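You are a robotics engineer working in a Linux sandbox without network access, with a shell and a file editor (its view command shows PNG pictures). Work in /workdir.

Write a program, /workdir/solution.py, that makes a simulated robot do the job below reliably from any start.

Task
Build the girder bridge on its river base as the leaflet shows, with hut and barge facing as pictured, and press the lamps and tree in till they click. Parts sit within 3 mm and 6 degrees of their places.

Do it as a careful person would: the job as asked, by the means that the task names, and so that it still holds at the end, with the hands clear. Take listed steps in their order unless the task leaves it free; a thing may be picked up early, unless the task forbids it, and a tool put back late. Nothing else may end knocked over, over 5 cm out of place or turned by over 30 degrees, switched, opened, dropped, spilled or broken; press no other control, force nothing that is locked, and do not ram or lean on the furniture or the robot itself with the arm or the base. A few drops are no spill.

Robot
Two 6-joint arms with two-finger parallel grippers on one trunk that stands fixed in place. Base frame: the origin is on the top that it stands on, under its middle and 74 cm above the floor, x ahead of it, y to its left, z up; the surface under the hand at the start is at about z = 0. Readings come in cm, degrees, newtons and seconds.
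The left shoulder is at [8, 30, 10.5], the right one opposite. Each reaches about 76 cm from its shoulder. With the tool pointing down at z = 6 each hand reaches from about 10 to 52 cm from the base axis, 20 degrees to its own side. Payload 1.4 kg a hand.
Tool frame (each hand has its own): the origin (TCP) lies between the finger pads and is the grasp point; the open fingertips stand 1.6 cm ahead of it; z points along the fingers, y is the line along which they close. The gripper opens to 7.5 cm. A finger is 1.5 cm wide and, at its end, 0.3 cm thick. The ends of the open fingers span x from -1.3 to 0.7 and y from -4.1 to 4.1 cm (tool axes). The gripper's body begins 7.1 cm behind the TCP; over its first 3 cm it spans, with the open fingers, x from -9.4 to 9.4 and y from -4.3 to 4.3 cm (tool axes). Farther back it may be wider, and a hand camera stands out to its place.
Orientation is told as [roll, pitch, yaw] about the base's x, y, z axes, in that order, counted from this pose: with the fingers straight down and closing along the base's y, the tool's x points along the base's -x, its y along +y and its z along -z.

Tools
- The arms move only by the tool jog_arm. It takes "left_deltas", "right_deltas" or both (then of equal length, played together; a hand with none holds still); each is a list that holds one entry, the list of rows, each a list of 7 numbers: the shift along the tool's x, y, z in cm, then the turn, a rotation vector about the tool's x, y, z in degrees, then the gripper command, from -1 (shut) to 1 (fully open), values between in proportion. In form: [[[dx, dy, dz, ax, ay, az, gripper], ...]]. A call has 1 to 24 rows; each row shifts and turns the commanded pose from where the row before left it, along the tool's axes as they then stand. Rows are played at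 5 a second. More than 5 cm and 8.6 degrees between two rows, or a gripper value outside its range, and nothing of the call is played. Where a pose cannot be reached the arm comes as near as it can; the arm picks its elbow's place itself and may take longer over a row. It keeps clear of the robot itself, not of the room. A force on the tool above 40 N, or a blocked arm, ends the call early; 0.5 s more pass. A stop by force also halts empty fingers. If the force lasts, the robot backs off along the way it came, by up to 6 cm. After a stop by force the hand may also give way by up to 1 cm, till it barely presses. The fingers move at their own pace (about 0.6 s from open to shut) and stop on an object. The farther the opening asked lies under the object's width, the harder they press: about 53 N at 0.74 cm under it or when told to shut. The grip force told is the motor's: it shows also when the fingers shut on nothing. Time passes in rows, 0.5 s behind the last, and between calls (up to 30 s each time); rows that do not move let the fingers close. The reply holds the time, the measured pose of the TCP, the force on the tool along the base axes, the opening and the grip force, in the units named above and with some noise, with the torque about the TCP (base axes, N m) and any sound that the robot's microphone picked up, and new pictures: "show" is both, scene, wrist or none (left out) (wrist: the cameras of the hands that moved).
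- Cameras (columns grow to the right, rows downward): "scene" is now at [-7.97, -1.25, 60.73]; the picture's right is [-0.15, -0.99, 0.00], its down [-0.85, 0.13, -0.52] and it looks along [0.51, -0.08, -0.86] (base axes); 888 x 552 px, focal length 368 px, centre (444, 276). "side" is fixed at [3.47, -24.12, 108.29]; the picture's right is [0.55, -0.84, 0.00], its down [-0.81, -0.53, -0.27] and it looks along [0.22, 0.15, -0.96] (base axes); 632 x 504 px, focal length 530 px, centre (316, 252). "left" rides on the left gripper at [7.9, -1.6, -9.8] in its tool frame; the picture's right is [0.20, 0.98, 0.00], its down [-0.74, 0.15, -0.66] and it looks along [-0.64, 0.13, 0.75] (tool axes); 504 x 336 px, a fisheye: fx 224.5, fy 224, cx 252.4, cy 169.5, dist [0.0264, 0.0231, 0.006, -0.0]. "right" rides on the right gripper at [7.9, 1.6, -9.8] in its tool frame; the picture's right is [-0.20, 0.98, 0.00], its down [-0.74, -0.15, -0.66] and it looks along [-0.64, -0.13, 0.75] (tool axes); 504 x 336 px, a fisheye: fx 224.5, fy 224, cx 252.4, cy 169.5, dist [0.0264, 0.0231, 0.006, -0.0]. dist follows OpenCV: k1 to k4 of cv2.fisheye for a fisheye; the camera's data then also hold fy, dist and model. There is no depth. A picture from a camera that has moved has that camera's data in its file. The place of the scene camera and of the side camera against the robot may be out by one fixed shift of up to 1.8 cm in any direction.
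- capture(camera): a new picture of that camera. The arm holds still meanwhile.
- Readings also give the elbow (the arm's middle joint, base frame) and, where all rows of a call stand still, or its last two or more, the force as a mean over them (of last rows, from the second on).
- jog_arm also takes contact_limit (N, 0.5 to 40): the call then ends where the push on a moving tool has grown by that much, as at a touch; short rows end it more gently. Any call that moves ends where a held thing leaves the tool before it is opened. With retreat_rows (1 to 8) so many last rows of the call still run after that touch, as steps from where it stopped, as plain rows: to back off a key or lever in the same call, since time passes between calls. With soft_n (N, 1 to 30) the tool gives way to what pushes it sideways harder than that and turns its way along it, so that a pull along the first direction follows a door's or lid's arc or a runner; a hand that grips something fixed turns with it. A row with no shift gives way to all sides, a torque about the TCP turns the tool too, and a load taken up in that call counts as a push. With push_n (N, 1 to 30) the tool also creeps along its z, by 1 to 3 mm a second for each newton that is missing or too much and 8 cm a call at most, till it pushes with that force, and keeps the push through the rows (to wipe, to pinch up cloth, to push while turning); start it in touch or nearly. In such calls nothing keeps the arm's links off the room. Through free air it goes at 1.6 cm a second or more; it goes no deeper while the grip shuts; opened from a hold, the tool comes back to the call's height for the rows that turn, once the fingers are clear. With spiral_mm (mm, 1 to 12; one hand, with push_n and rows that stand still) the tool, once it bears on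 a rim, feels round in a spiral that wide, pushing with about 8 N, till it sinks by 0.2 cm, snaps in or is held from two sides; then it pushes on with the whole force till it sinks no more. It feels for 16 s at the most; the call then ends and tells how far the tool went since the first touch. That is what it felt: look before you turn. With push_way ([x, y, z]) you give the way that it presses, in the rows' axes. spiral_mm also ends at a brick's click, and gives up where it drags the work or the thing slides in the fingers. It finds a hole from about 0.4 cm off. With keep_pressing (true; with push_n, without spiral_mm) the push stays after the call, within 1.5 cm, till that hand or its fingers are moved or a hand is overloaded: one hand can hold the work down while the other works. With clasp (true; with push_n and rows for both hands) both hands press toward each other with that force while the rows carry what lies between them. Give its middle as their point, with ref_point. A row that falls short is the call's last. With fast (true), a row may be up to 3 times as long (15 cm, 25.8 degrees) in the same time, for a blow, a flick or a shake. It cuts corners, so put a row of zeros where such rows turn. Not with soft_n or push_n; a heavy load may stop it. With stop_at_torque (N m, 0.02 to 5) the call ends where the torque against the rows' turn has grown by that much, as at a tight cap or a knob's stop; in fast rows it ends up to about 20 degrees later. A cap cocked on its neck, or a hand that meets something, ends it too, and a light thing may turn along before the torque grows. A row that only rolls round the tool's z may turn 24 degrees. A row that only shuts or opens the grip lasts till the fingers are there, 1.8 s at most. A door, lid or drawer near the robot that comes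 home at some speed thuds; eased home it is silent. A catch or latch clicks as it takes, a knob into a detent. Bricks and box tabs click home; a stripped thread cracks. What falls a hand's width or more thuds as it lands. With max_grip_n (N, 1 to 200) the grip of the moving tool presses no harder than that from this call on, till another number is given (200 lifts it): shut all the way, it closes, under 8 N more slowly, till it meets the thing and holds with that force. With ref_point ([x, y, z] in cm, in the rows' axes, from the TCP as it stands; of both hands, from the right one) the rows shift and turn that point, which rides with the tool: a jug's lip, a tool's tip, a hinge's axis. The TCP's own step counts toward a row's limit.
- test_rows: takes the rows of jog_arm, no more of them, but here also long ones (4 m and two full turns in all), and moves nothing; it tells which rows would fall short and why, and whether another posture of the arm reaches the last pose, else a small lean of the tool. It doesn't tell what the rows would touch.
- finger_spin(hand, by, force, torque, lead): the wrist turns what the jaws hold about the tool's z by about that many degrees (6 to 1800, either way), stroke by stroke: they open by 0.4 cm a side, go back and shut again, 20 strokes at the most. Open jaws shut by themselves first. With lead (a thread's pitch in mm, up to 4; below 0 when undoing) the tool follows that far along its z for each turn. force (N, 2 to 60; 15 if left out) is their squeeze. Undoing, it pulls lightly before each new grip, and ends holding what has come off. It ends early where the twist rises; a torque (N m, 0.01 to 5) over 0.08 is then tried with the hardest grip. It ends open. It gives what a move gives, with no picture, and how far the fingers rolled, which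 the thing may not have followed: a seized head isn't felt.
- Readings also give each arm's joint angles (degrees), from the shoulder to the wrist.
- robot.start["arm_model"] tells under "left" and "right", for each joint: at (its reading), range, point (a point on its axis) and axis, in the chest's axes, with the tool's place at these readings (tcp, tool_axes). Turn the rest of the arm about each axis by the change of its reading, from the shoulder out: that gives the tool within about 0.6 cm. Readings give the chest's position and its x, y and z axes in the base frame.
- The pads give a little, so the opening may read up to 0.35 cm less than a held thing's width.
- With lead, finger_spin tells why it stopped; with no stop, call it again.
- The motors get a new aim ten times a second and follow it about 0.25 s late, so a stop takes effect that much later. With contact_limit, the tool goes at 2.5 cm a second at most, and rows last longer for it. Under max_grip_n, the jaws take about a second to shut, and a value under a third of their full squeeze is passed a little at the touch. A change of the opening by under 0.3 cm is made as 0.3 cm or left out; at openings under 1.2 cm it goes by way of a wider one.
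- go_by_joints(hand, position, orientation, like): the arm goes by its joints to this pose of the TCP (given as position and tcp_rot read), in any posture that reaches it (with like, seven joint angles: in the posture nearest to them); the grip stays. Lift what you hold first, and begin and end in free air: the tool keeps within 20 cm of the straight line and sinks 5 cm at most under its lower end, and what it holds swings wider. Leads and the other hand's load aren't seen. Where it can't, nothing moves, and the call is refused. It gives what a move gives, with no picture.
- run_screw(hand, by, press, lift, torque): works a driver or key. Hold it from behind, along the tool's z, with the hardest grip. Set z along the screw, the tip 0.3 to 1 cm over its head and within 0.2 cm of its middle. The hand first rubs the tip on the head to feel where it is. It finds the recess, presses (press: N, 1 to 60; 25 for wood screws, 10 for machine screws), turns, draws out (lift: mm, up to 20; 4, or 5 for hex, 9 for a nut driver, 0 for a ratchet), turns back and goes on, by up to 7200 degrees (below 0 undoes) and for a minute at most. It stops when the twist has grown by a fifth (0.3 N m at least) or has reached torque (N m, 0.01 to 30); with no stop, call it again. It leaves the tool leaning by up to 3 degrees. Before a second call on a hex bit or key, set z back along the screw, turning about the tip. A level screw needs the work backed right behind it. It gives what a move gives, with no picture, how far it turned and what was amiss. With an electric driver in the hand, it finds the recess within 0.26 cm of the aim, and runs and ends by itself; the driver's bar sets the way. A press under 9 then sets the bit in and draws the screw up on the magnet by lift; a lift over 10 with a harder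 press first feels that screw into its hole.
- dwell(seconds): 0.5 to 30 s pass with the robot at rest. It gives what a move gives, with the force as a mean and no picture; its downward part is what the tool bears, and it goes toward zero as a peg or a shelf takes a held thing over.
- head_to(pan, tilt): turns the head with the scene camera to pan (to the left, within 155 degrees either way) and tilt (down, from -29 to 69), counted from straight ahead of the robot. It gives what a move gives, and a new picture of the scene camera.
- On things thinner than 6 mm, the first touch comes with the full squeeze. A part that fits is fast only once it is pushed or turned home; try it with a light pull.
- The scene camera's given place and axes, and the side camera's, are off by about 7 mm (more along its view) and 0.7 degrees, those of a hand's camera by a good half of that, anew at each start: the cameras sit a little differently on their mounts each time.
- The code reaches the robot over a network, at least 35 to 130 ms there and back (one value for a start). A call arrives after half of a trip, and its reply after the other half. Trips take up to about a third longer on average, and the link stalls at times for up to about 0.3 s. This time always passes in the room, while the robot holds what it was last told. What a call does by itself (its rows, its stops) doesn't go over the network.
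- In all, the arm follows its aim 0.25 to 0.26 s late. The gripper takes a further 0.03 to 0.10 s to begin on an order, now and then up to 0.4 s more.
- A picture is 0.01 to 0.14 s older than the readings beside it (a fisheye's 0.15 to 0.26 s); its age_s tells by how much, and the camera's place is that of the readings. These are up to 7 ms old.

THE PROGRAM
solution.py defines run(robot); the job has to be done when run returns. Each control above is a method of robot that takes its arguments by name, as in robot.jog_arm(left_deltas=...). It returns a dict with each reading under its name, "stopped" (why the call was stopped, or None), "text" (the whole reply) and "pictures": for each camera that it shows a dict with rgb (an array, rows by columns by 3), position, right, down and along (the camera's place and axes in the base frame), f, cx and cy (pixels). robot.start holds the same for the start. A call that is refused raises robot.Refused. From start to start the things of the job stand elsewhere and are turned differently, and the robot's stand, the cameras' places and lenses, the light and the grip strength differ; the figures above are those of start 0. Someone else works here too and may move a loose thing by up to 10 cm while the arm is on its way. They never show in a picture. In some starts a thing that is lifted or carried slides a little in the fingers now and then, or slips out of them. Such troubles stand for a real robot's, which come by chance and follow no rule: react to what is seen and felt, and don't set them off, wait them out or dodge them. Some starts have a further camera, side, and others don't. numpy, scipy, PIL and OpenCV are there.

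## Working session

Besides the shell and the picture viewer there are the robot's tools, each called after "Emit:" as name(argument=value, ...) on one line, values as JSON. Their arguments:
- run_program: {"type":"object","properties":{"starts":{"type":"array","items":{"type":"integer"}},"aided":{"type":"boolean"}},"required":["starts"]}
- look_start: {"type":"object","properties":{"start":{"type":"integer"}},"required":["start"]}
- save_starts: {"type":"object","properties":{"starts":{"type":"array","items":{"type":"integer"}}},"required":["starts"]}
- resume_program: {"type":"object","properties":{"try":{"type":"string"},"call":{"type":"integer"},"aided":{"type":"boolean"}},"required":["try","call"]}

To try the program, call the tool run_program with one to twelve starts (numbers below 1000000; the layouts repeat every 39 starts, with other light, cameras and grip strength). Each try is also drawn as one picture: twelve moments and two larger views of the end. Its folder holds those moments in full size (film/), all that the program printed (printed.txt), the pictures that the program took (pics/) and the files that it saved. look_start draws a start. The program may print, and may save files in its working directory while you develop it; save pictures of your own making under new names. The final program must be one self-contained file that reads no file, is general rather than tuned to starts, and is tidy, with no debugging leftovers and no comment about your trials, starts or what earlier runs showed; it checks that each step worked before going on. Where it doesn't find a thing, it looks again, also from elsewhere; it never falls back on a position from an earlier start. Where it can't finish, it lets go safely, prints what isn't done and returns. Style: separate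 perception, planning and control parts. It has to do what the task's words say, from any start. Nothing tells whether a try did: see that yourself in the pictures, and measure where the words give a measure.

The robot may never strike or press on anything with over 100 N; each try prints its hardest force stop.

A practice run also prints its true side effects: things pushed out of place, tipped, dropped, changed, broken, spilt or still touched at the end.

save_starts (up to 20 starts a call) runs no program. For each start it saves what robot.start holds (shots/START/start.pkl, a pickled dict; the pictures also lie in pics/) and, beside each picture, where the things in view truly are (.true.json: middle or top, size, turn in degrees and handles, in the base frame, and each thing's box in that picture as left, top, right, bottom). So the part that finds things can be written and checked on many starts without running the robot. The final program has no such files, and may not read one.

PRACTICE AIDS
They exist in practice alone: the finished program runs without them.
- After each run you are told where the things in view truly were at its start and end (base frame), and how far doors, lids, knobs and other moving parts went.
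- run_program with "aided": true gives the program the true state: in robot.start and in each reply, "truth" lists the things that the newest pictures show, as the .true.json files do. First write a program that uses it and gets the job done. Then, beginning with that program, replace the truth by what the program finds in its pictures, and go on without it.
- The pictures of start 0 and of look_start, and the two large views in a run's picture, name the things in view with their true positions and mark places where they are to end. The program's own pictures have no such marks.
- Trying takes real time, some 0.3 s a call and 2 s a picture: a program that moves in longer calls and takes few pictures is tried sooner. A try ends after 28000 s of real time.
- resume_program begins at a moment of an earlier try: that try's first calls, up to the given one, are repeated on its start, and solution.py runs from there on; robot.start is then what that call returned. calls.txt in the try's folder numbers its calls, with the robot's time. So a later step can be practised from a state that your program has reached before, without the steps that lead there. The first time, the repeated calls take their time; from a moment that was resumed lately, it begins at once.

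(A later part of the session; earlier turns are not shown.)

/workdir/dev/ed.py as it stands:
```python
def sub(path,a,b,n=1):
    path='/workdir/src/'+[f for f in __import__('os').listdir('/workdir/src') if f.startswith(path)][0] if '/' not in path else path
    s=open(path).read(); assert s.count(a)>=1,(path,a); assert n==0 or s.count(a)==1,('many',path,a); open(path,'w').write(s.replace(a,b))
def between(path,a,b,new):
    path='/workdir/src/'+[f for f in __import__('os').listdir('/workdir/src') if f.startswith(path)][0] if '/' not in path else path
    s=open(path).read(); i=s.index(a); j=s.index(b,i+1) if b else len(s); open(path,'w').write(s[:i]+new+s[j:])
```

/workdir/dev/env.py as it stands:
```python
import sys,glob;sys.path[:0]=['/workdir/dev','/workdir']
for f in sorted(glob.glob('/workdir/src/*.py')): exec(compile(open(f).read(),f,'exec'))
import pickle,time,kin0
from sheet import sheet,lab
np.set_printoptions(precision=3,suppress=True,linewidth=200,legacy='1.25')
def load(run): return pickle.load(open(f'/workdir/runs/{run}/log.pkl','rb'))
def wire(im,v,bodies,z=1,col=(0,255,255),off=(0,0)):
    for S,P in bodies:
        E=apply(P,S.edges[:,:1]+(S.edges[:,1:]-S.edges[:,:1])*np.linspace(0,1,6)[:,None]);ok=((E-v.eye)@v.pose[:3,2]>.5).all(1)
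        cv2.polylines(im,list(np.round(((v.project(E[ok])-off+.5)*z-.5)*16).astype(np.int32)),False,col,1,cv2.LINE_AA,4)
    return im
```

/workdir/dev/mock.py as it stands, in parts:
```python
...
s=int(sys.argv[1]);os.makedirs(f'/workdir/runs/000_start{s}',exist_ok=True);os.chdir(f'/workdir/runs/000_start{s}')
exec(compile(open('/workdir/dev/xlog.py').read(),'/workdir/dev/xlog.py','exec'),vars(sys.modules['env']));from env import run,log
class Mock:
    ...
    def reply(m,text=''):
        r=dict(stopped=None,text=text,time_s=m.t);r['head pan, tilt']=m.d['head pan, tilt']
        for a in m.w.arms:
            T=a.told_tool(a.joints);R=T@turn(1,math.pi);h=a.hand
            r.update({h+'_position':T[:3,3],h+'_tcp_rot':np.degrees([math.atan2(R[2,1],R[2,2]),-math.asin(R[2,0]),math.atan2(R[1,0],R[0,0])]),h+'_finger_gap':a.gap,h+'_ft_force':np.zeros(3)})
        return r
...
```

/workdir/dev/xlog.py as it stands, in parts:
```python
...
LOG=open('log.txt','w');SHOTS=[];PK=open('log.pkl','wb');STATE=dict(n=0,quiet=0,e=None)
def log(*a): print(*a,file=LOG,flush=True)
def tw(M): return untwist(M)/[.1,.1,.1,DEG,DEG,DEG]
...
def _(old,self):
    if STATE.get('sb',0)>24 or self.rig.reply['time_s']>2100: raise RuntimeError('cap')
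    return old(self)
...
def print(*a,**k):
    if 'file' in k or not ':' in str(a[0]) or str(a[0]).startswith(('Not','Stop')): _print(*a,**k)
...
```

```bash
cd /workdir/dev; python - <<'P'
from ed import *
p='/workdir/dev/xlog.py'
sub(p,"def log(*a): print(*a,file=LOG,flush=True)","def log(*a,**k): print(*a,file=LOG,flush=True,**k)")
sub(p,"if STATE.get('sb',0)>24 or self.rig.reply['time_s']>2100: raise RuntimeError('cap')","if STATE.get('sb',0)>30 or self.rig.reply['time_s']>2400: log('  SETBACK cap');return None")
P
ls ../runs/011_start52 ../runs/011_start52/film; cd ../runs/011_start44; grep -n "PLAN\|SETBACK\|SEATED" log.txt | sed -n 1,90p | cut -c1-150 | tail -52
```

```text
../runs/011_start52:
calls.txt
end.pkl
film
film.png
log.pkl
log.txt
pics
printed.txt
solution.py

../runs/011_start52/film:
00_0s.png
01_49s.png
02_122s.png
03_200s.png
04_302s.png
05_422s.png
06_569s.png
07_642s.png
08_716s.png
09_859s.png
10_988s.png
11_1149s.png
693:PLAN left pier pier [  6.1 -35.6   3.7] t1 3.8 l(t31 w2.8) l(t30 w2.8) t=722
767:  SEATED left pier
772:PLAN right pier pier [-24.6 -44.4   1.3] t83 11.7 l(t23 w5.0) l(t60 w5.0) l(t10 w2.8) l(t10 w2.8) t=769
879:  SETBACK the pier is not clearly seen in the hand
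887:PLAN right pier pier [ 2.7 -5.5 11.8] t1 3.9 held l(t10 w2.9) t=834
930:  SETBACK the pier is not clearly seen in the hand
938:PLAN right pier pier [ 2.9 -5.6 11.7] t1 7.2 held l(t10 w2.9) l(t0 w5.0) l(t0 w5.0) t=845
1044:  SEATED right pier
1049:PLAN left deck deck [-20.4 -30.    1.6] t1 2.1 l(t10 w5.8) l(t10 w5.8) t=904
1093:  SETBACK the deck is not clearly seen in the hand
1108:PLAN left deck deck [ 3.1 10.8 12.3] t1 4.5 held l(t10 w5.9) t=934
1120:  SETBACK the deck has slid in the fingers
1135:PLAN left deck deck [ 2.8 12.  13.6] t27 14.4 held l*(t89 w5.9) r*(t88 w5.8) r*(t82 w5.8) l*(t98 w5.8) l(t10 w5.8) t=939
1179:  SETBACK the deck has slid in the fingers
1191:PLAN left deck deck [-21.4 -22.5  28.7] t90 7.4 held r*(t85 w6.0) l*(t91 w5.8) l(t10 w5.8) t=980
1263:  SEATED left deck
1268:PLAN middle deck deck [-35.   26.1   0.6] t1 3.5 l(t10 w5.8) l(t10 w5.8) t=1031
1327:  SEATED middle deck
1332:PLAN right deck deck [-17.2  15.6   1.5] t1 4.0 l(t10 w5.8) l(t10 w5.8) t=1068
1408:  SETBACK the deck is not clearly seen in the hand
1424:PLAN right deck deck [  3.2 -10.9  13.4] t0 4.5 held l(t10 w5.9) t=1105
1472:  SETBACK the deck is not clearly seen in the hand
1488:PLAN right deck deck [  2.9 -11.   13.1] t0 8.5 held l(t10 w5.9) t=1122
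1518:  SETBACK the deck is not clearly seen in the hand
1534:PLAN right deck deck [  2.8 -10.9  13.3] t0 9.2 held l(t10 w5.9) l(t20 w5.8) l(t20 w5.8) t=1135
1604:  SEATED right deck
1609:PLAN rear left straight girder straight girder [-16.4  35.3   2.4] t1 5.3 l(t1 w0.7) l(t4 w0.7) t=1188
1664:  SEATED rear left straight girder
1669:PLAN front left straight girder straight girder [-8.8 35.3  2.4] t3 3.8 l(t3 w0.7) l(t4 w0.7) t=1225
1725:  SEATED front left straight girder
1730:PLAN rear right straight girder straight girder [-4.9 35.3  2.3] t3 19.1 l(t3 w0.7) l*(t103 w0.7) r*(t77 w0.7) r*(t64 w0.7) l*(t96 w0.7) l(t20 w0
2103:  SETBACK the straight girder does not go in
2111:PLAN rear right straight girder straight girder [  5.2 -11.   14.2] t3 19.4 held l*(t93 w0.8) r*(t62 w0.7) r*(t46 w0.7) l*(t97 w0.7) l(t30 w0.7) 
2240:  SEATED rear right straight girder
2245:PLAN front right straight girder straight girder [ 2.7 35.3  2.4] t1 6.6 l(t7 w0.7) l(t4 w0.7) t=1534
2310:  SEATED front right straight girder
2315:PLAN rear middle bowed girder bowed girder [-12.8  34.9   3.8] t4 3.9 l(t4 w0.7) l(t7 w0.7) t=1573
2579:  SETBACK the bowed girder does not go in
2581:  SETBACK the bowed girder does not come up
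2586:PLAN rear middle bowed girder bowed girder [ 3.6 -0.3 12.6] t2 4.1 held l(t9 w0.8) t=1676
2665:  UNSEATED rear middle bowed girder
2674:  UNSEATED rear middle bowed girder
2681:  UNSEATED rear middle bowed girder
2688:  UNSEATED rear middle bowed girder
2689:  SETBACK the bowed girder does not rest where it was put
2791:PLAN rear middle bowed girder bowed girder [-1.1 35.3  3.1] t1 5.3 l(t20 w0.7) l(t21 w0.7) t=1939
2853:  UNSEATED rear middle bowed girder
2862:  UNSEATED rear middle bowed girder
2869:  UNSEATED rear middle bowed girder
2878:  UNSEATED rear middle bowed girder
2879:  SETBACK the bowed girder does not rest where it was put
3033:  SETBACK the part is not to be found
```

View /workdir/runs/011_start52/film.png

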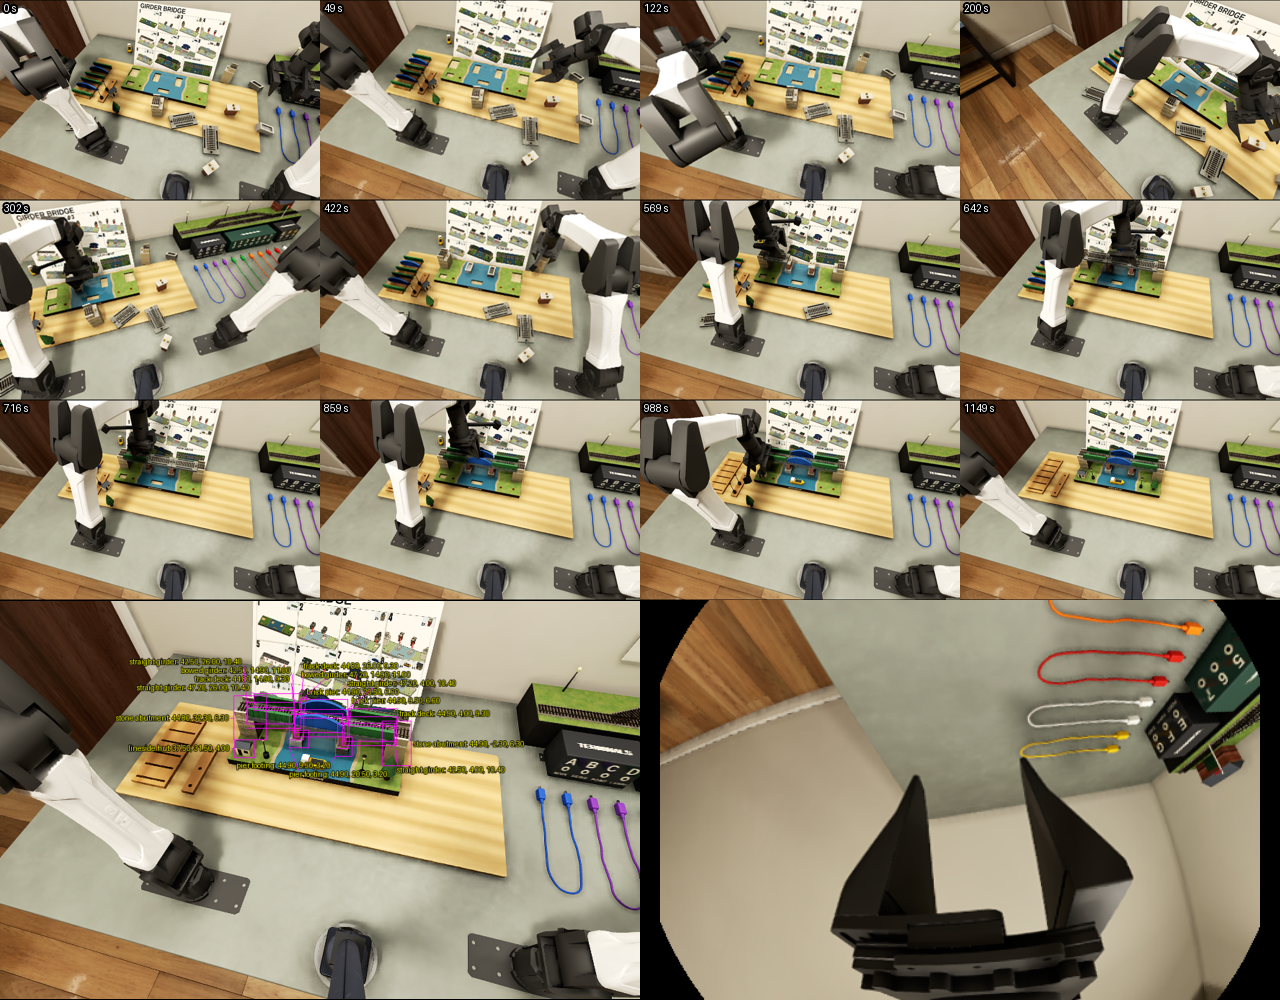

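```bash
cd /workdir/runs/011_start44; sed -n 2340,2470p log.txt | sed 's/  */ /g;s/bowed girder/bg/' | cut -c1-120
```

```text
 fit bg q0.54 n115 [-0.49 -0.16 2.73 0.36 -0.45 -0.04]
 fit bg q0.54 n115 [-0.49 -0.16 2.72 0.36 -0.45 -0.04]
 fit bg q0.54 n116 [-0.51 -0.21 2.94 0.35 -0.49 -0.06]
 fit bg q0.54 n116 [-0.51 -0.21 2.81 0.32 -0.44 -0.06]
 fit bg q0.54 n116 [-0.52 -0.21 2.95 0.36 -0.49 -0.06]
 fit bg q0.54 n116 [-0.51 -0.21 3.09 0.38 -0.55 -0.05]
 fit bg q0.54 n116 [-0.52 -0.21 3.09 0.38 -0.55 -0.05]
 fit bg q0.54 n115 [-0.48 -0.03 3.06 0.6 -0.6 0.03]
 fit bg q0.54 n115 [-0.48 -0.04 3.07 0.59 -0.59 0.02]
 fit bg q0.54 n115 [-0.49 -0.07 2.76 0.49 -0.46 -0. ]
 1599.3 l 3 miss [-0.72 -0.16 0.82] F [-1. 0. -1.] gap 0.61
 1600.6 l 2 miss [-0.42 0.16 -0.04] F [ 3. -0. 1.] gap 0.61
 picture 290 left cpu 235
 fit land q0.58 n451 [ 0.15 -0.9 0.18 -0.02 0. -0.12]
 fit bg q0.54 n113 [-0.12 -0.41 0.36 -0.38 0.06 -0.16]
 fit group q0.38 n732 [-0.41 0.09 0.12 -0.01 0.01 0.01]
 misfit [ 0.79 11.6 11.72] [-0.74 0.78 11.66] [-0.15 0.11 -0.07]
 1603.0 l 6 miss [ 0.77 -1.19 4.12] F [3. 0. 7.] gap 0.61
 picture 291 left cpu 236
 fit land q0.60 n443 [-0.18 -1.74 -0.71 0.05 0.07 -0.28]
 fit land q0.60 n443 [-0.18 -1.75 -0.71 0.05 0.07 -0.28]
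 fit land q0.60 n443 [-0.18 -1.74 -0.71 0.05 0.07 -0.28]
 fit bg q0.55 n109 [-0.58 0.17 0.19 0.32 0.71 0.16]
 fit group q0.38 n732 [ 0.02 -1.08 0.15 0.1 0.07 0.13]
 misfit [1.04 2.33 3.61] [ 0.97 -0.57 2.97] [-0.43 1.07 0.24]
 1605.1 l 3 miss [ 1.52 -1.45 5.1 ] F [-3. 1. 11.] gap 0.61
 picture 292 left cpu 236
 fit land q0.59 n442 [-0.46 -1.94 -1.26 0.18 0.2 -0.37]
 fit land q0.59 n442 [-0.46 -1.94 -1.27 0.17 0.2 -0.36]
 fit land q0.59 n442 [-0.46 -1.94 -1.27 0.18 0.2 -0.36]
 fit bg q0.55 n107 [-0.11 0.09 0.13 0.18 0.11 0.05]
 fit group q0.35 n736 [-0.41 -1.88 -0.01 0.29 0.06 0.35]
 misfit [1.93 2.12 2.89] [ 1.78 -1.11 2.5 ] [-0.49 0.62 0.33]
 1607.1 l 3 miss [ 1.68 -0.95 5.18] F [-1. 2. 22.] gap 0.61
 picture 293 left cpu 236
 fit land q0.60 n442 [-1.23 -1.41 -2.85 0.25 0.39 -0.38]
 fit land q0.60 n442 [-1.23 -1.4 -2.85 0.25 0.39 -0.38]
 fit land q0.60 n442 [-1.23 -1.4 -2.85 0.25 0.39 -0.38]
 fit bg q0.53 n108 [-0.02 0.07 0.34 0.19 -0.09 0.07]
 fit group q0.36 n733 [-0.52 -2.61 -0.3 0.45 0.03 0.28]
 misfit [2.72 2.14 2.9 ] [ 2.54 -1.4 2.52] [-1.2 0.59 0.38]
 1609.7 l 5 contact_limit miss [ -1.02 -0.16 -10.73] F [-4. 0. -2.] gap 0.61
 1611.1 l 2 miss [ 0.33 0.1 -1.22] F [-2. 0. -2.] gap 0.61
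 picture 294 left cpu 237
 fit land q0.57 n451 [ 0.06 -1.06 0.16 0.06 0.05 -0.23]
 fit bg q0.55 n116 [ 0.67 -0.07 0.79 0. -1.44 -0.06]
 fit group q0.36 n723 [ 0.27 0.01 0.02 -0.04 0.02 0.07]
 misfit [0.87 6.54 8.82] [-0.72 0.23 7.68] [ 0.7 -1.95 0.05]
 1613.1 l 4 miss [0.15 0.42 4.76] F [-1. -0. 6.] gap 0.61
 picture 295 left cpu 237
 fit land q0.59 n452 [-0.16 -0.41 -0.81 0.05 0.11 -0.12]
 fit land q0.59 n452 [-0.16 -0.41 -0.81 0.05 0.11 -0.12]
 fit land q0.59 n452 [-0.16 -0.41 -0.81 0.05 0.11 -0.12]
 fit bg q0.55 n117 [-0.03 0.04 0.46 0.15 -0.07 0.07]
 fit group q0.37 n764 [ 0.41 -0.44 0.09 0.14 0.09 -0.25]
 misfit [0.23 3.95 4.76] [0.16 0.21 4.36] [-0.41 -0.67 -0.2 ]
 1615.4 l 3 miss [ 1.39 -0.59 6.09] F [-1. -1. 17.] gap 0.61
 picture 296 left cpu 238
 fit land q0.61 n436 [-0.77 -0.48 -2.06 0.09 0.3 -0.13]
 fit land q0.61 n436 [-0.77 -0.48 -2.06 0.09 0.3 -0.13]
 fit land q0.61 n436 [-0.77 -0.48 -2.06 0.09 0.3 -0.13]
 fit bg q0.54 n117 [ 0.29 -0. -0.3 0.1 -0.52 -0.06]
 fit group q0.35 n769 [ 0.34 -1.91 -0.18 0.4 0.1 -0.01]
 misfit [1.9 3.69 3.89] [ 1.87 -0.15 3.79] [-0.83 -0.15 -0.08]
 1617.8 l 4 miss [ 1.54 -1.8 5.46] F [-2. 1. 23.] gap 0.61
 picture 297 left cpu 239
 fit land q0.61 n418 [-2.69 -1.38 -4.01 0.27 0.74 -0.37]
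 fit land q0.61 n418 [-2.69 -1.38 -4. 0.27 0.74 -0.37]
 fit land q0.61 n418 [-2.69 -1.38 -4.01 0.27 0.74 -0.37]
 fit bg q0.52 n98 [-0.25 0.12 -0.33 0.04 0.34 0.31]
 fit group q0.33 n732 [ 0.06 -3.47 -0.25 0.54 0.04 0.29]
 misfit [3.7 2.34 4.11] [ 3.47 -1.38 3.23] [-1.56 1.44 0.55]
 1620.2 l 4 contact_limit miss [ -0.36 -0.12 -10.83] F [-3. 0. 2.] gap 0.61
 1621.6 l 2 miss [-0.32 0.84 -2.01] F [ 0. -0. -1.] gap 0.61
 picture 298 left cpu 239
 fit land q0.59 n448 [ 0.08 0.28 0.02 0.21 0.01 -0.13]
 fit bg q0.55 n119 [ 1.13 -0.04 0.55 -0.08 -2.06 -0.11]
 fit group q0.39 n794 [ 1.57 0.39 0.1 -0.03 0.06 0.14]
 misfit [2.4 4.05 6.07] [-2.32 -0.08 5.06] [ 1.13 -1.72 -0.04]
 1623.3 l 2 miss [-1.5 0.06 -1.49] F [-1. -1. -2.] gap 0.61
 picture 299 left cpu 239
 fit land q0.60 n446 [ 0.38 0.25 0.2 0.13 -0.01 -0.06]
 fit bg q0.53 n119 [ 0.02 -0.01 0.33 0.02 -0.22 0.05]
 fit group q0.37 n790 [ 2.13 0.08 0.44 -0.14 0.04 -0.03]
 misfit [ 2.48 9.51 10.71] [-2.32 0.44 10.11] [ 0.78 -0.97 -0.38]
 1624.8 l 1 miss [-1.81 -0.05 0.06] F [-1. -1. -1.] gap 0.61
 picture 300 left cpu 240
 fit land q0.60 n442 [ 0.33 0.02 0.01 0.07 -0.01 -0.04]
 fit bg q0.53 n119 [-0.05 -0.14 0.02 -0.15 0.16 -0.07]
 fit group q0.39 n789 [ 1.9 -0.1 0.35 0.07 0. 0.23]
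 misfit [ 2.3 11.55 11.95] [-2.14 0.31 11.75] [ 0.23 -0.31 -0.3 ]
 1626.2 l 1 miss [-0.74 0. 0.76] F [ 2. -0. 1.] gap 0.61
 picture 301 left cpu 240
 fit land q0.60 n436 [ 0.5 -0.13 0.04 0.08 -0.03 -0.01]
 fit bg q0.52 n119 [ 0.05 0.09 -0.03 0.12 -0.08 -0.01]
 fit group q0.39 n797 [ 1.61 -0.57 0.26 0.08 0.08 0.11]
 misfit [ 1.27 12.15 12.23] [-1.26 0.16 12.19] [0.2 0.06 0.03]
 1628.7 l 6 miss [-0.08 -0.27 5.85] F [ 2. -1. 10.] gap 0.61
 picture 302 left cpu 240
 fit land q0.62 n425 [-0.02 -0.29 -1.01 0.12 0.13 -0.09]
 fit land q0.62 n425 [-0.02 -0.29 -1.01 0.12 0.13 -0.09]
 fit land q0.62 n425 [-0.02 -0.29 -1.02 0.12 0.14 -0.09]
 fit bg q0.52 n119 [-0.02 -0.01 -0.1 0.01 0.04 -0.02]
 fit group q0.36 n779 [ 1.64 -2.08 0.16 0.36 0.17 0.06]
 misfit [1.8 5.09 5.41] [1.78 1.52 5.25] [-0.57 0.26 0.08]
 1630.8 l 3 contact_limit miss [ 0.72 0.39 -4.41] F [-3. -0. -1.] gap 0.61
 1632.2 l 2 miss [1.32 0.2 0.27] F [-0. 1. -1.] gap 0.61
 picture 303 left cpu 241
 fit land q0.58 n434 [ 0.07 -2.23 -0.02 -0.02 0.08 -0.28]
 fit bg q0.53 n119 [ 0.04 -0.24 0.13 -0.31 -0.09 -0.1 ]
 fit group q0.37 n723 [ 0.73 -0.77 0.1 0.07 -0. 0.05]
 misfit [ 2.33 10.56 11.28] [ 1.55 2.33 10.92] [-0.55 -0.61 -0.03]
 1633.7 l 1 miss [1.1 0.67 0.21] F [-3. 1. -2.] gap 0.61
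 picture 304 left cpu 241
 fit land q0.58 n431 [-0.11 -2.49 -0.13 -0.1 0.08 -0.24]
 fit bg q0.53 n119 [-0.09 -0.25 0.08 -0.28 0.1 -0.12]
 fit group q0.39 n702 [ 0.58 -0.41 0.2 0.03 0.04 0.13]
 misfit [ 1.37 11.49 12. ] [ 1.29 0.83 11.74] [-0.37 -0.41 -0.2 ]
 1635.2 l 1 miss [ 1.07 -0.18 0.29] F [4. 1. 2.] gap 0.61
 picture 305 left cpu 241
 fit land q0.58 n428 [-0.24 -1.93 -0.15 -0.07 0.08 -0.25]
 fit bg q0.53 n119 [-0.03 -0.04 -0.1 -0.04 0.09 -0.03]
 fit group q0.38 n702 [-0.38 -0.28 0.12 0.05 0.01 0.15]
 misfit [ 1.36 11.49 11.5 ] [ 1.26 -0.24 11.49] [-0.54 0.02 -0.18]
 1636.6 l 1 miss [1.53 0.71 1.06] F [ 0. 0. -0.] gap 0.61
 picture 306 left cpu 242
 fit land q0.60 n428 [ 0.14 -1.08 0.03 -0.01 0.05 -0.15]
 fit bg q0.54 n118 [-0.05 -0.15 -0.1 -0.2 0.17 -0.09]
 fit group q0.40 n690 [-0.05 -0.25 0.1 0.03 0.02 0.27]
 misfit [ 1.21 12.05 12.42] [ 1.17 -0.15 12.24] [-0.3 0.3 0.11]
 1639.1 l 6 miss [ 1.39 -0.18 5.92] F [ 2. 0. 10.] gap 0.61
```

```bash
cd /workdir/dev; python rl.py 11_44:293z,297z,302z,307z,314z,321z; cd ../runs/011_start44; sed -n 2470,2665p log.txt | grep -v "fit \(land\|bowed\|group\)" | sed 's/  */ /g;s/bowed girder/bg/;s/ left cpu.*//' | cut -c1-110 | awk '/picture/{printf "%s ", $2; next}{print}' | tail -62
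```

```text
307  misfit [0.96 5.3 5.35] [ 0.1 -0.96 5.32] [-0.43 -0.01 0.4 ]
 1641.3 l 3 contact_limit miss [-0.21 0.32 -5.45] F [-1. -0. -1.] gap 0.61
 1642.5 l 1 miss [-1.83 -0.37 0.61] F [-4. 0. -2.] gap 0.61
308  misfit [ 2.57 11.05 11.17] [-2.54 -0.19 11.11] [ 0.45 -0.09 -0.05]
 1644.0 l 1 miss [-0.94 -0.57 -0.19] F [-1. 1. 0.] gap 0.61
309  misfit [ 2.05 11.13 11.16] [-2.04 -0.35 11.14] [ 0.78 -0.01 0.01]
 1645.5 l 1 miss [-1.09 -0.02 -0.09] F [1. 0. 0.] gap 0.61
310  misfit [ 1.59 11.43 11.52] [-1.49 -0.29 11.47] [ 0.46 -0.09 0.16]
 1646.9 l 1 miss [ 0.19 -0.24 1.76] F [-1. -0. 0.] gap 0.61
311  misfit [ 0.38 13.26 13.39] [ 0.22 -0.28 13.32] [-0.21 -0.07 -0.3 ]
 1649.6 l 6 miss [ 9.37 -1.31 4.84] F [ 1. -0. 5.] gap 0.61
312  misfit [13.99 4.06 4.44] [13.83 -2.23 4.25] [-3.07 0.31 -0.23]
 1652.6 l 6 miss [ 4.75 -1.07 -0.68] F [4. 0. 1.] gap 0.61
313  misfit [ 6.34 -4.56 -4.48] [ 6.23 -1.5 -4.52] [-1.13 0.03 0.19]
 1654.8 l 3 miss [ 4.28 -0.76 0.97] F [ 3. -0. 0.] gap 0.61
314  misfit [ 4.94 -3.94 -3.53] [ 4.77 -0.91 -3.73] [-0.75 -0.37 0.24]
 1657.2 l 5 contact_limit miss [-9.09 0.49 -1.12] F [ 0. -0. -1.] gap 0.61
 1658.4 l 1 miss [-2.78 0.31 -0.71] F [ 3. -0. 1.] gap 0.61
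315  misfit [ 4.88 9.8 10.45] [-4.69 -0.45 10.12] [ 0.39 0.58 -0.26]
 1660.1 l 2 miss [ 3.59 -0.19 2.14] F [-2. -0. -1.] gap 0.61
316  misfit [ 5.02 13.09 13.54] [ 4.97 1.31 13.32] [-1.18 0.38 -0.03]
 1661.8 l 2 miss [1.84 0.48 1.11] F [-1. 0. -1.] gap 0.61
317  misfit [ 2.89 12.32 12.39] [ 2.76 1.12 12.36] [-0.97 -0.02 -0.22]
 1663.2 l 1 miss [ 1.3 -0.25 1.12] F [1. 1. 1.] gap 0.61
318  misfit [ 1.41 12.14 12.46] [ 1.3 0.43 12.3 ] [-0.37 -0.25 -0.22]
 1665.8 l 6 miss [7.41 0.54 3.29] F [5. 0. 8.] gap 0.61
319  misfit [7.99 2.06 2.49] [7.83 1.38 2.27] [-2.77 0.36 -0.23]
 1668.5 l 4 miss [ 6. -0.5 4.48] F [ 5. 2. 13.] gap 0.61
320  misfit [8.37 1.52 1.92] [8.24 0.91 1.72] [-2.82 0.32 -0.18]
 1670.9 l 4 miss [5.48 0.11 3.74] F [ 4. 3. 16.] gap 0.61
321  misfit [8.7 1.08 1.44] [8.53 0.1 1.26] [-2.71 0.31 -0.25]
 1673.5 l 5 contact_limit miss [-1.97 -0.4 -8.01] F [2. 1. 3.] gap 0.61
 SETBACK the bg does not go in
 1674.8 l 8 contact_limit miss [-14.01 -3.34 -26.42] F [4. 1. 2.] gap 0.61 NOTE left hand out of reach, approa
 SETBACK the bg does not come up
 1675.8 l 0 miss F [4. 1. 2.] gap 0.61
322 PLAN rear middle bg bowed girder [ 3.6 -0.3 12.6] t2 4.1 held l(t9 w0.8) t=1676
 1678.4 l 8 fast miss [-3.65 -1.34 0.5 ] F [-2. -0. -3.] gap 0.61
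 1684.9 l 25 fast miss [1.75 1.39 1.82] F [ 1. -1. 0.] gap 0.61
323  1686.1 l 2 miss [-0.79 -0.5 0.7 ] F [ 6. -1. 2.] gap 0.61
 1687.4 l 2 miss [-0.33 -0.46 0.45] F [-1. 0. -0.] gap 0.61
324  misfit [ 0.87 11.49 11.88] [-0.63 0.86 11.69] [ 0.09 -0.35 -0.14]
 1689.9 l 6 miss [ 2.99 -1.06 2.25] F [-3. 1. 0.] gap 0.61
325  misfit [ 2.87 -0.15 0.17] [2.81 0.49 0.01] [-0.06 -0.29 -0.06]
 1691.8 l 2 miss [ 5.36 -0.07 2.61] F [ 4. -0. 7.] gap 0.61
326  misfit [ 5.78 -1.27 -0.82] [ 5.65 0.79 -1.04] [0.95 0.39 0.17]
 1694.0 l 3 miss [3.97 0.1 2.82] F [ 3. -0. 9.] gap 0.61
327  misfit [ 4.77 -1.29 -0.86] [ 4.74 0.75 -1.08] [ 1.07 0.35 -0.09]
 1696.4 l 5 contact_limit miss [-7.48 0.7 -4.26] F [-3. 1. -2.] gap 0.61
 1697.6 l 1 miss [-0.61 -1.15 -0.65] F [-1. 0. -1.] gap 0.61
328  misfit [ 3.58 9.8 10.17] [-3.46 -1.45 9.98] [-0.46 -0.33 -0.17]
 1699.1 l 1 miss [ 1.15 -0.68 1.5 ] F [-4. 1. -2.] gap 0.61
329  misfit [ 1.14 12.46 13.05] [-0.42 -1.14 12.76] [-0.59 0.47 -0.31]
 1700.6 l 1 miss [ 0.84 -0.03 -0.77] F [ 3. -1. 1.] gap 0.61
330  misfit [ 0.87 10.03 10.14] [-0.52 -0. 10.09] [-0.93 0.01 -0.62]
 1702.9 l 5 miss [ 3.36 -0.81 0.88] F [ 4. -1. 4.] gap 0.61
331  misfit [ 4.39 -1.46 -1.2 ] [ 4.03 -0.09 -1.33] [ 1.38 -0.12 0.64]
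 1704.9 l 2 miss [ 1.54 -0.8 2.25] F [-2. 0. 1.] gap 0.61
332  misfit [ 1.06 -1.58 -1.47] [ 1.01 0.05 -1.53] [-0.11 -0.08 0.09]
 1706.4 l 0 miss F [ 2. -1. 1.] gap 1.71
 1708.3 l 5 miss [-0.89 -0.11 1.22] F [-4. 2. -2.] gap 1.71 NOTE heard: thud
333  UNSEATED rear middle bg
```

View /workdir/v/a.png

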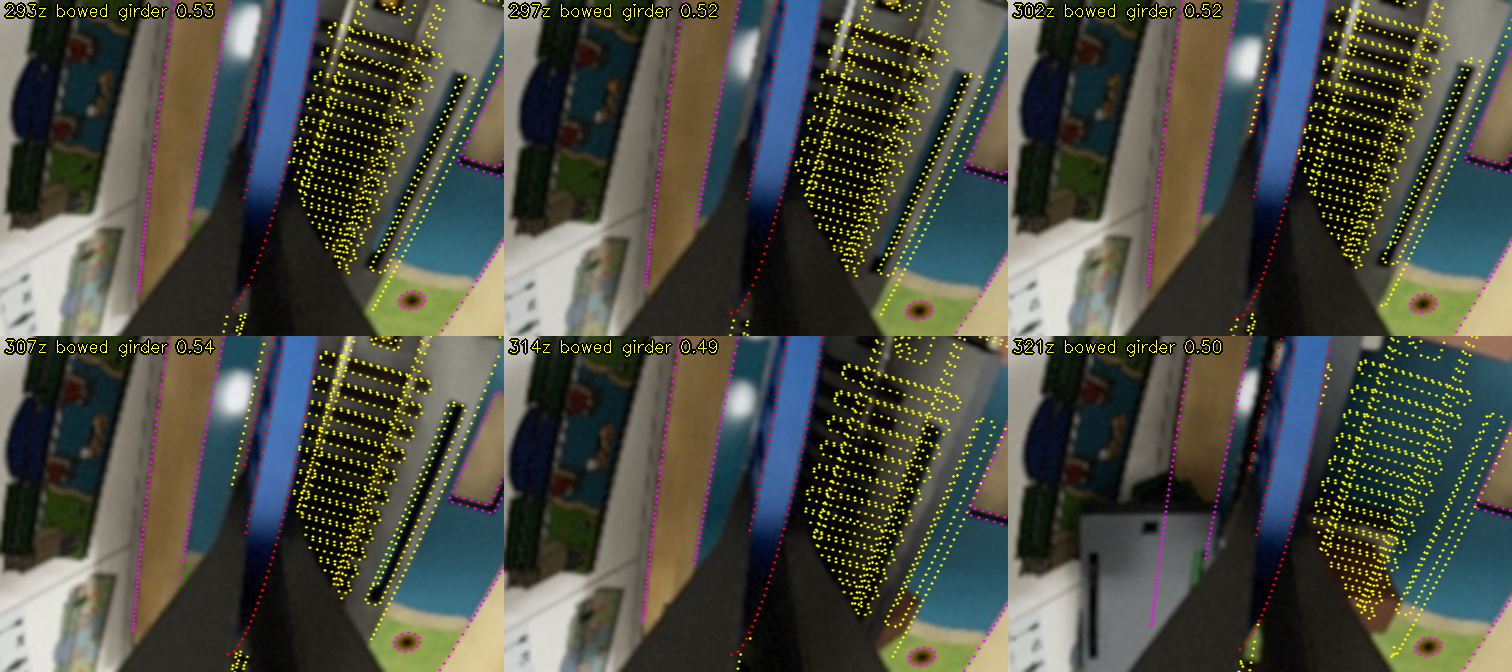

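```bash
cd /workdir/dev; python rl.py 11_44:287,288,289,293,307,312; cd ../runs/011_start44; sed -n 2316,2340p log.txt | sed 's/  */ /g;s/bowed girder/bg/;s/ left cpu.*//' | cut -c1-110
```

```text
 1577.4 l 14 fast miss [ 1.06 -1.58 1.35] F [1. 0. 2.] gap 1.6
 1580.6 l 11 fast miss [-1.59 -0.3 -0.17] F [-0. -1. 1.] gap 1.6
 1581.7 l 0 miss F [-0. -1. 0.] gap 2.11
 picture 286
 fit land q0.40 n449 [ 0.67 -0.14 0.65 -0.11 0.08 0.13]
 fit bg q0.53 n120 [ 1.22 -1.93 -1.95 2.72 -0.08 0.98]
 fit bg q0.54 n120 [ 1.97 -1.92 -1.93 2.69 1.6 1.05]
 1584.1 l 6 miss [ 0.03 -0.75 1.41] F [-0. -0. 1.] gap 2.11
 picture 287
 fit land q0.42 n476 [-0.18 -1.35 1.09 -0.19 0.04 -0.11]
 fit bg q0.59 n152 [ 1.91 -0.5 -3.48 -0.49 -3.79 0.15]
 fit bg q0.59 n152 [ 1.92 -0.5 -3.5 -0.5 -3.79 0.15]
 1585.6 l 1 miss [-0.69 -0.44 -1.22] F [2. 3. 0.] gap 2.11
 1586.7 l 0 miss F [2. 3. 0.] gap 0.61
 1589.7 l 10 contact_limit miss [ 0.3 1.01 -0.35] F [-2. -3. -1.] gap 0.61
 picture 288
 fit land q0.42 n447 [ 0.38 -0.96 0.81 -0.16 0.07 -0.01]
 fit bg q0.63 n106 [ 1.45 0.23 0.13 0.02 -2.42 -0.07]
 1591.6 l 6 fast miss [-0.07 -0.21 1.72] F [-3. -4. -2.] gap 0.61
 1594.8 l 13 fast miss [-0.17 0.28 -1.78] F [4. 1. 1.] gap 0.61
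 1597.2 l 7 fast miss [1.53 0.68 0.95] F [4. 0. 2.] gap 0.61
 picture 289
 fit land q0.57 n463 [ 0.2 -1.53 0.15 -0.06 0.03 -0.23]
 fit bg q0.51 n113 [-0.26 0.18 1.13 0.37 -0.19 0.11]
 fit bg q0.54 n115 [-0.49 -0.16 2.73 0.36 -0.45 -0.04]
```

View /workdir/v/a.png

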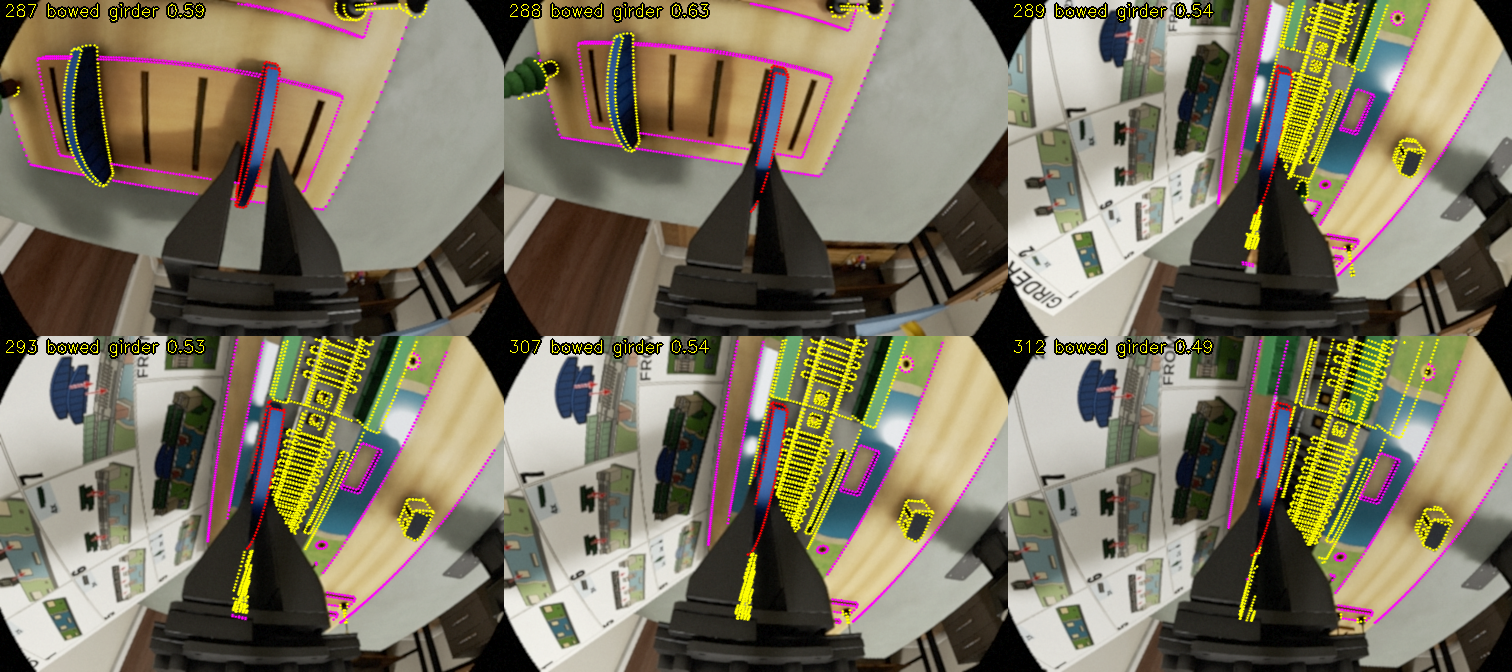

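```bash
cd /workdir/dev; python rl.py 11_44:119z,143z,175z 11_41:62z,106z 11_49:164z,325z,70z 11_60:69z
```

```text
(no output)
```

View /workdir/v/a.png

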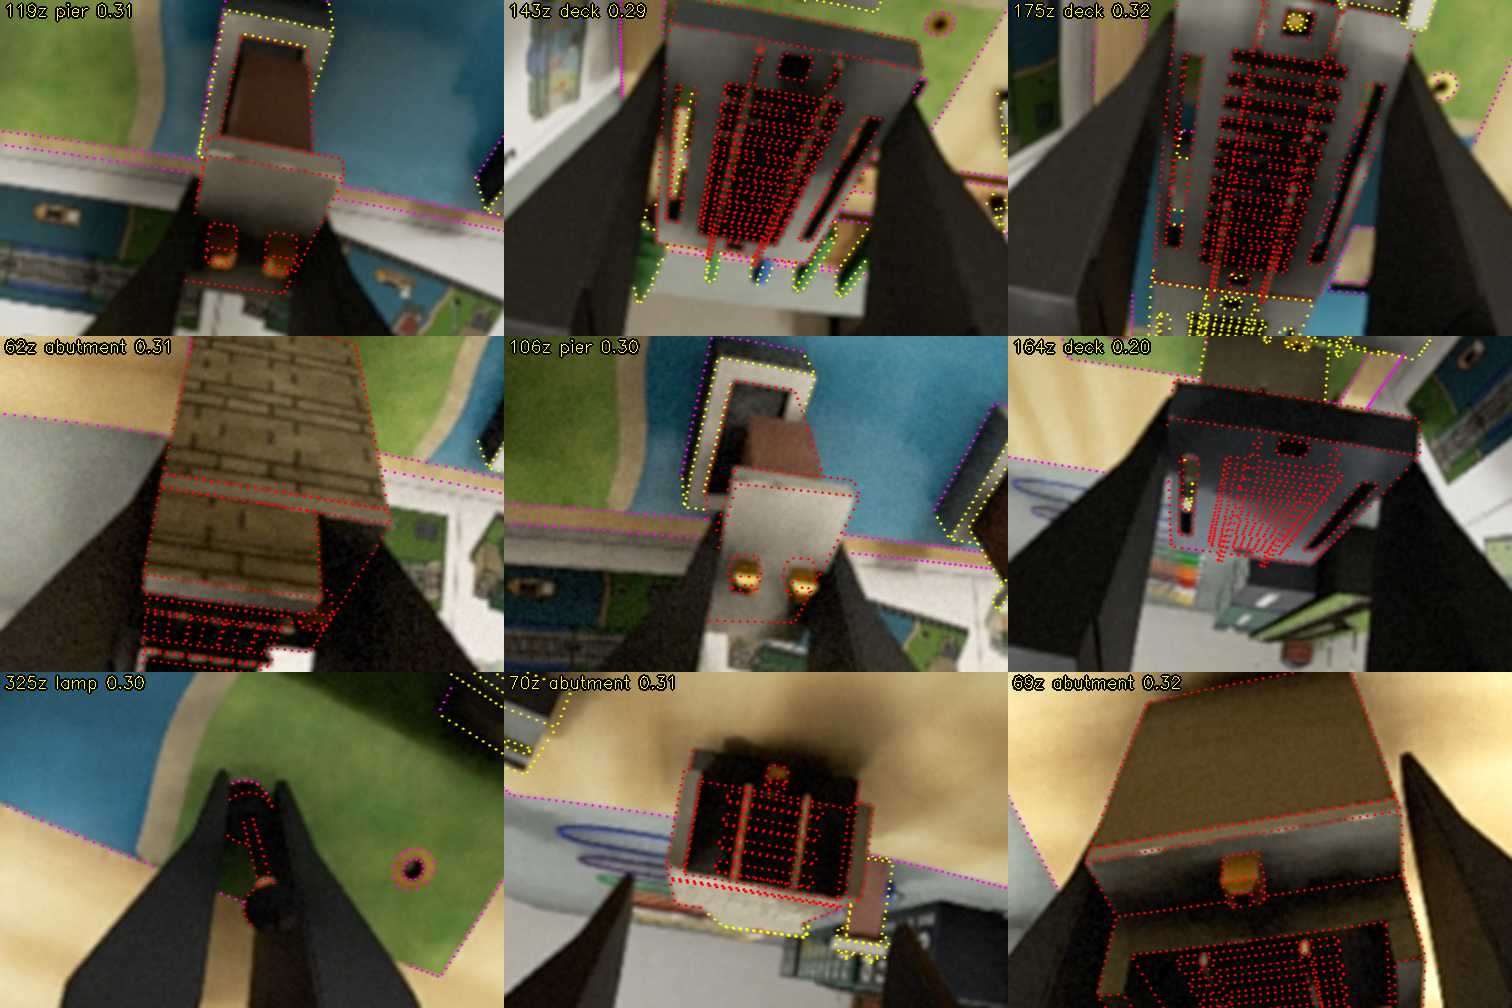

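```bash
cd /workdir/dev; grep -n "deck" ../runs/011_start49/log.txt | grep -v " fit " | cut -c1-170 | sed 's/  */ /g' | head -30; python rl.py 11_49:160zp,161zp,163zp,166zp,175zp,182zp; cat ds.py ev_fit.py
```

```text
57: FOUND deck [-15.1 -8.7 1.7] t1 q0.52
58: FOUND deck [-18.7 16.1 1.6] t1 q0.54
68: FOUND deck [-21.4 -28.4 1.6] t175 q0.54
81: APPRAISE 1 dec -> deck [-15.2 -8.7 1.7] t0 trust 0.74 lead 1.31
98: APPRAISE 1 dec -> deck [-18.8 16.1 1.6] t1 trust 0.74 lead 2.36
119: APPRAISE 1 abu -> deck [-18. -21.9 1.6] t2 trust 0.00 lead 0.00
120: APPRAISE 1 dec -> deck [-21. -28.5 1.5] t173 trust 0.67 lead 2.12
146: APPRAISE 2 dec -> deck [-18. -21.9 1.6] t2 trust 0.00 lead 1.00
1045:PLAN left deck deck [-15.2 -8.7 1.7] t0 1.7 l(t10 w5.8) l(t10 w5.8) t=1014
1095: SEATED left deck
1100:PLAN middle deck deck [-18.8 16.1 1.6] t1 4.0 l(t20 w5.8) l(t20 w5.8) t=1058
1148: SEATED middle deck
1153:PLAN right deck deck [-21. -28.5 1.5] t173 10.2 r(t6 w5.8) r*(t95 w5.8) l*(t58 w5.8) l(t30 w5.8) t=1100
1220: SETBACK the deck is not clearly seen in the hand
1235:PLAN right deck deck [ 2.9 -10.9 12.4] t0 4.9 held l(t30 w5.9) t=1164
1250: SETBACK the deck is not clearly seen in the hand
1277: APPRAISE 1 dec -> deck [-26.5 6.7 0.6] t179 trust 0.66 lead 1.82
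1278:PLAN right deck deck [-26.5 6.7 0.6] t179 10.7 l(t1 w5.8) l*(t94 w5.8) r*(t67 w5.8) r(t20 w5.8) t=1193
1375: SEATED right deck
"""dataset of close views"""
from rl import *
D=[]
for r in sys.argv[1:]:
    cnt={}
    for i,e in enumerate(shots(rn(r))):
        f=[x for x in e['fits'] if x[0] in KN]
        if not f or 'world' not in e: continue
        f=max(f,key=lambda x:x[2]);w=world_of(e['world']);a=w.arms[HANDS.index(e['hand'])]
        p=min([q for q in w.parts if q.kind.name==f[0]],key=lambda q:distance(q.pose[:3,3],f[1][:3,3]))
        mode='held' if a.load is p else 'other' if w.holder(p) else 'seated' if any(distance(s.pose[:3,3],f[1][:3,3])<.6 for s in SEATS) else 'rest'
        if mode=='held' and any(distance(s.pose[:3,3],f[1][:3,3])<2.6 for s in SEATS if s.kind is p.kind): mode='insert'
        key=f[0],mode;cnt[key]=cnt.get(key,0)+1
        if cnt[key]>5 or f[2]<.17 or distance(p.centre,apply(f[1],p.kind.shape.centre))>.6 or angle_between(p.kind.nearest_twin(p.pose,f[1]),f[1])>6*DEG: continue
        D.append(dict(e=e,name=f'{r}:{i}',mode=mode,part=w.parts.index(p),pose=f[1],q=f[2]))
pickle.dump(D,open('/tmp/ds.pkl','wb'));print(len(D))
for k in KINDS: print(k.name[:8],*['%s %s'%(m,np.percentile(q,[0,20,50]).round(2)) for m in('rest','held','insert','seated','other') if (q:=[d['q'] for d in D if d['mode']==m and d['e']['world']['parts'][d['part']][0]==k.name])])
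from rl import *
import env,multiprocessing as mp
D=pickle.load(open('/tmp/ds.pkl','rb'))
def one(n):
    d=D[n];w,v=restore(d['e']);p=w.parts[d['part']];k=p.kind;B=w.bodies([p]);g=np.random.default_rng(n);env.RANDOM=np.random.default_rng(n);a=w.arms[HANDS.index(d['e']['hand'])];T=d['pose'];C=shift(*apply(T,k.shape.centre))
    if d['mode'] in('held','insert'): S=carried(doubt_of((.3,.05,.3),(1,7,1)),a.tool@shift(*FINGERTIP),T)
    else: S=carried(doubt_of((.4,.4,.12),(1.5,1.5,5)),C,T)
    err=lambda P,T:distance(apply(k.nearest_twin(P,T),k.shape.points),apply(T,k.shape.points)).max()
    F=[fit_part(k,T@twist(g.multivariate_normal(np.zeros(6),S)*.8),S,v,B) for _ in range(3)]
    f0=fit_part(k,T,S/9,v,B);bad=[]
    for _ in range(2):
        x=g.normal(size=6);G=T@twist(np.linalg.cholesky(S)@unit(x)*9);f=fit_part(k,G,S/2,v,B)
        if err(f.pose,T)>.8: bad.append(f.quality)
    return k.name,d['mode'],f0.quality,err(f0.pose,T),[err(f.pose,f0.pose) for f in F],bad,d['name']
def evaluate(label,verbose=0):
    with mp.Pool(2) as P: R=P.map(one,range(len(D)))
    q=np.array([r[2] for r in R]);b=np.array([x for r in R for x in r[5]]);E=np.array([r[4] for r in R]);th=np.percentile(q,3)
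    print(label,'good q',np.percentile(q,[1,3,10,50]).round(2),'bad q',np.percentile(b,[50,90,99]).round(2),'false pass %.3f'%np.mean(b>th),'ratio',np.percentile([x/r[2] for r in R for x in r[5]],[50,90]).round(2),'err>.2/.5: %.3f %.3f'%((E>.2).mean(),(E>.5).mean()),'med %.3f'%np.median(E),flush=True)
    if verbose:
        for k in KINDS:
            m=np.array([r[0]==k.name for r in R])
            if m.any(): print('  ',k.name[:8],np.percentile(q[m],[0,10,50]).round(2),np.percentile([x for r in R if r[0]==k.name for x in r[5]],[50,95]).round(2),'%.2f %.2f'%((E[m]>.2).mean(),(E[m]>.5).mean()))
    return R
if __name__=='__main__': t=time.time();evaluate('now',1);print(time.time()-t)
```

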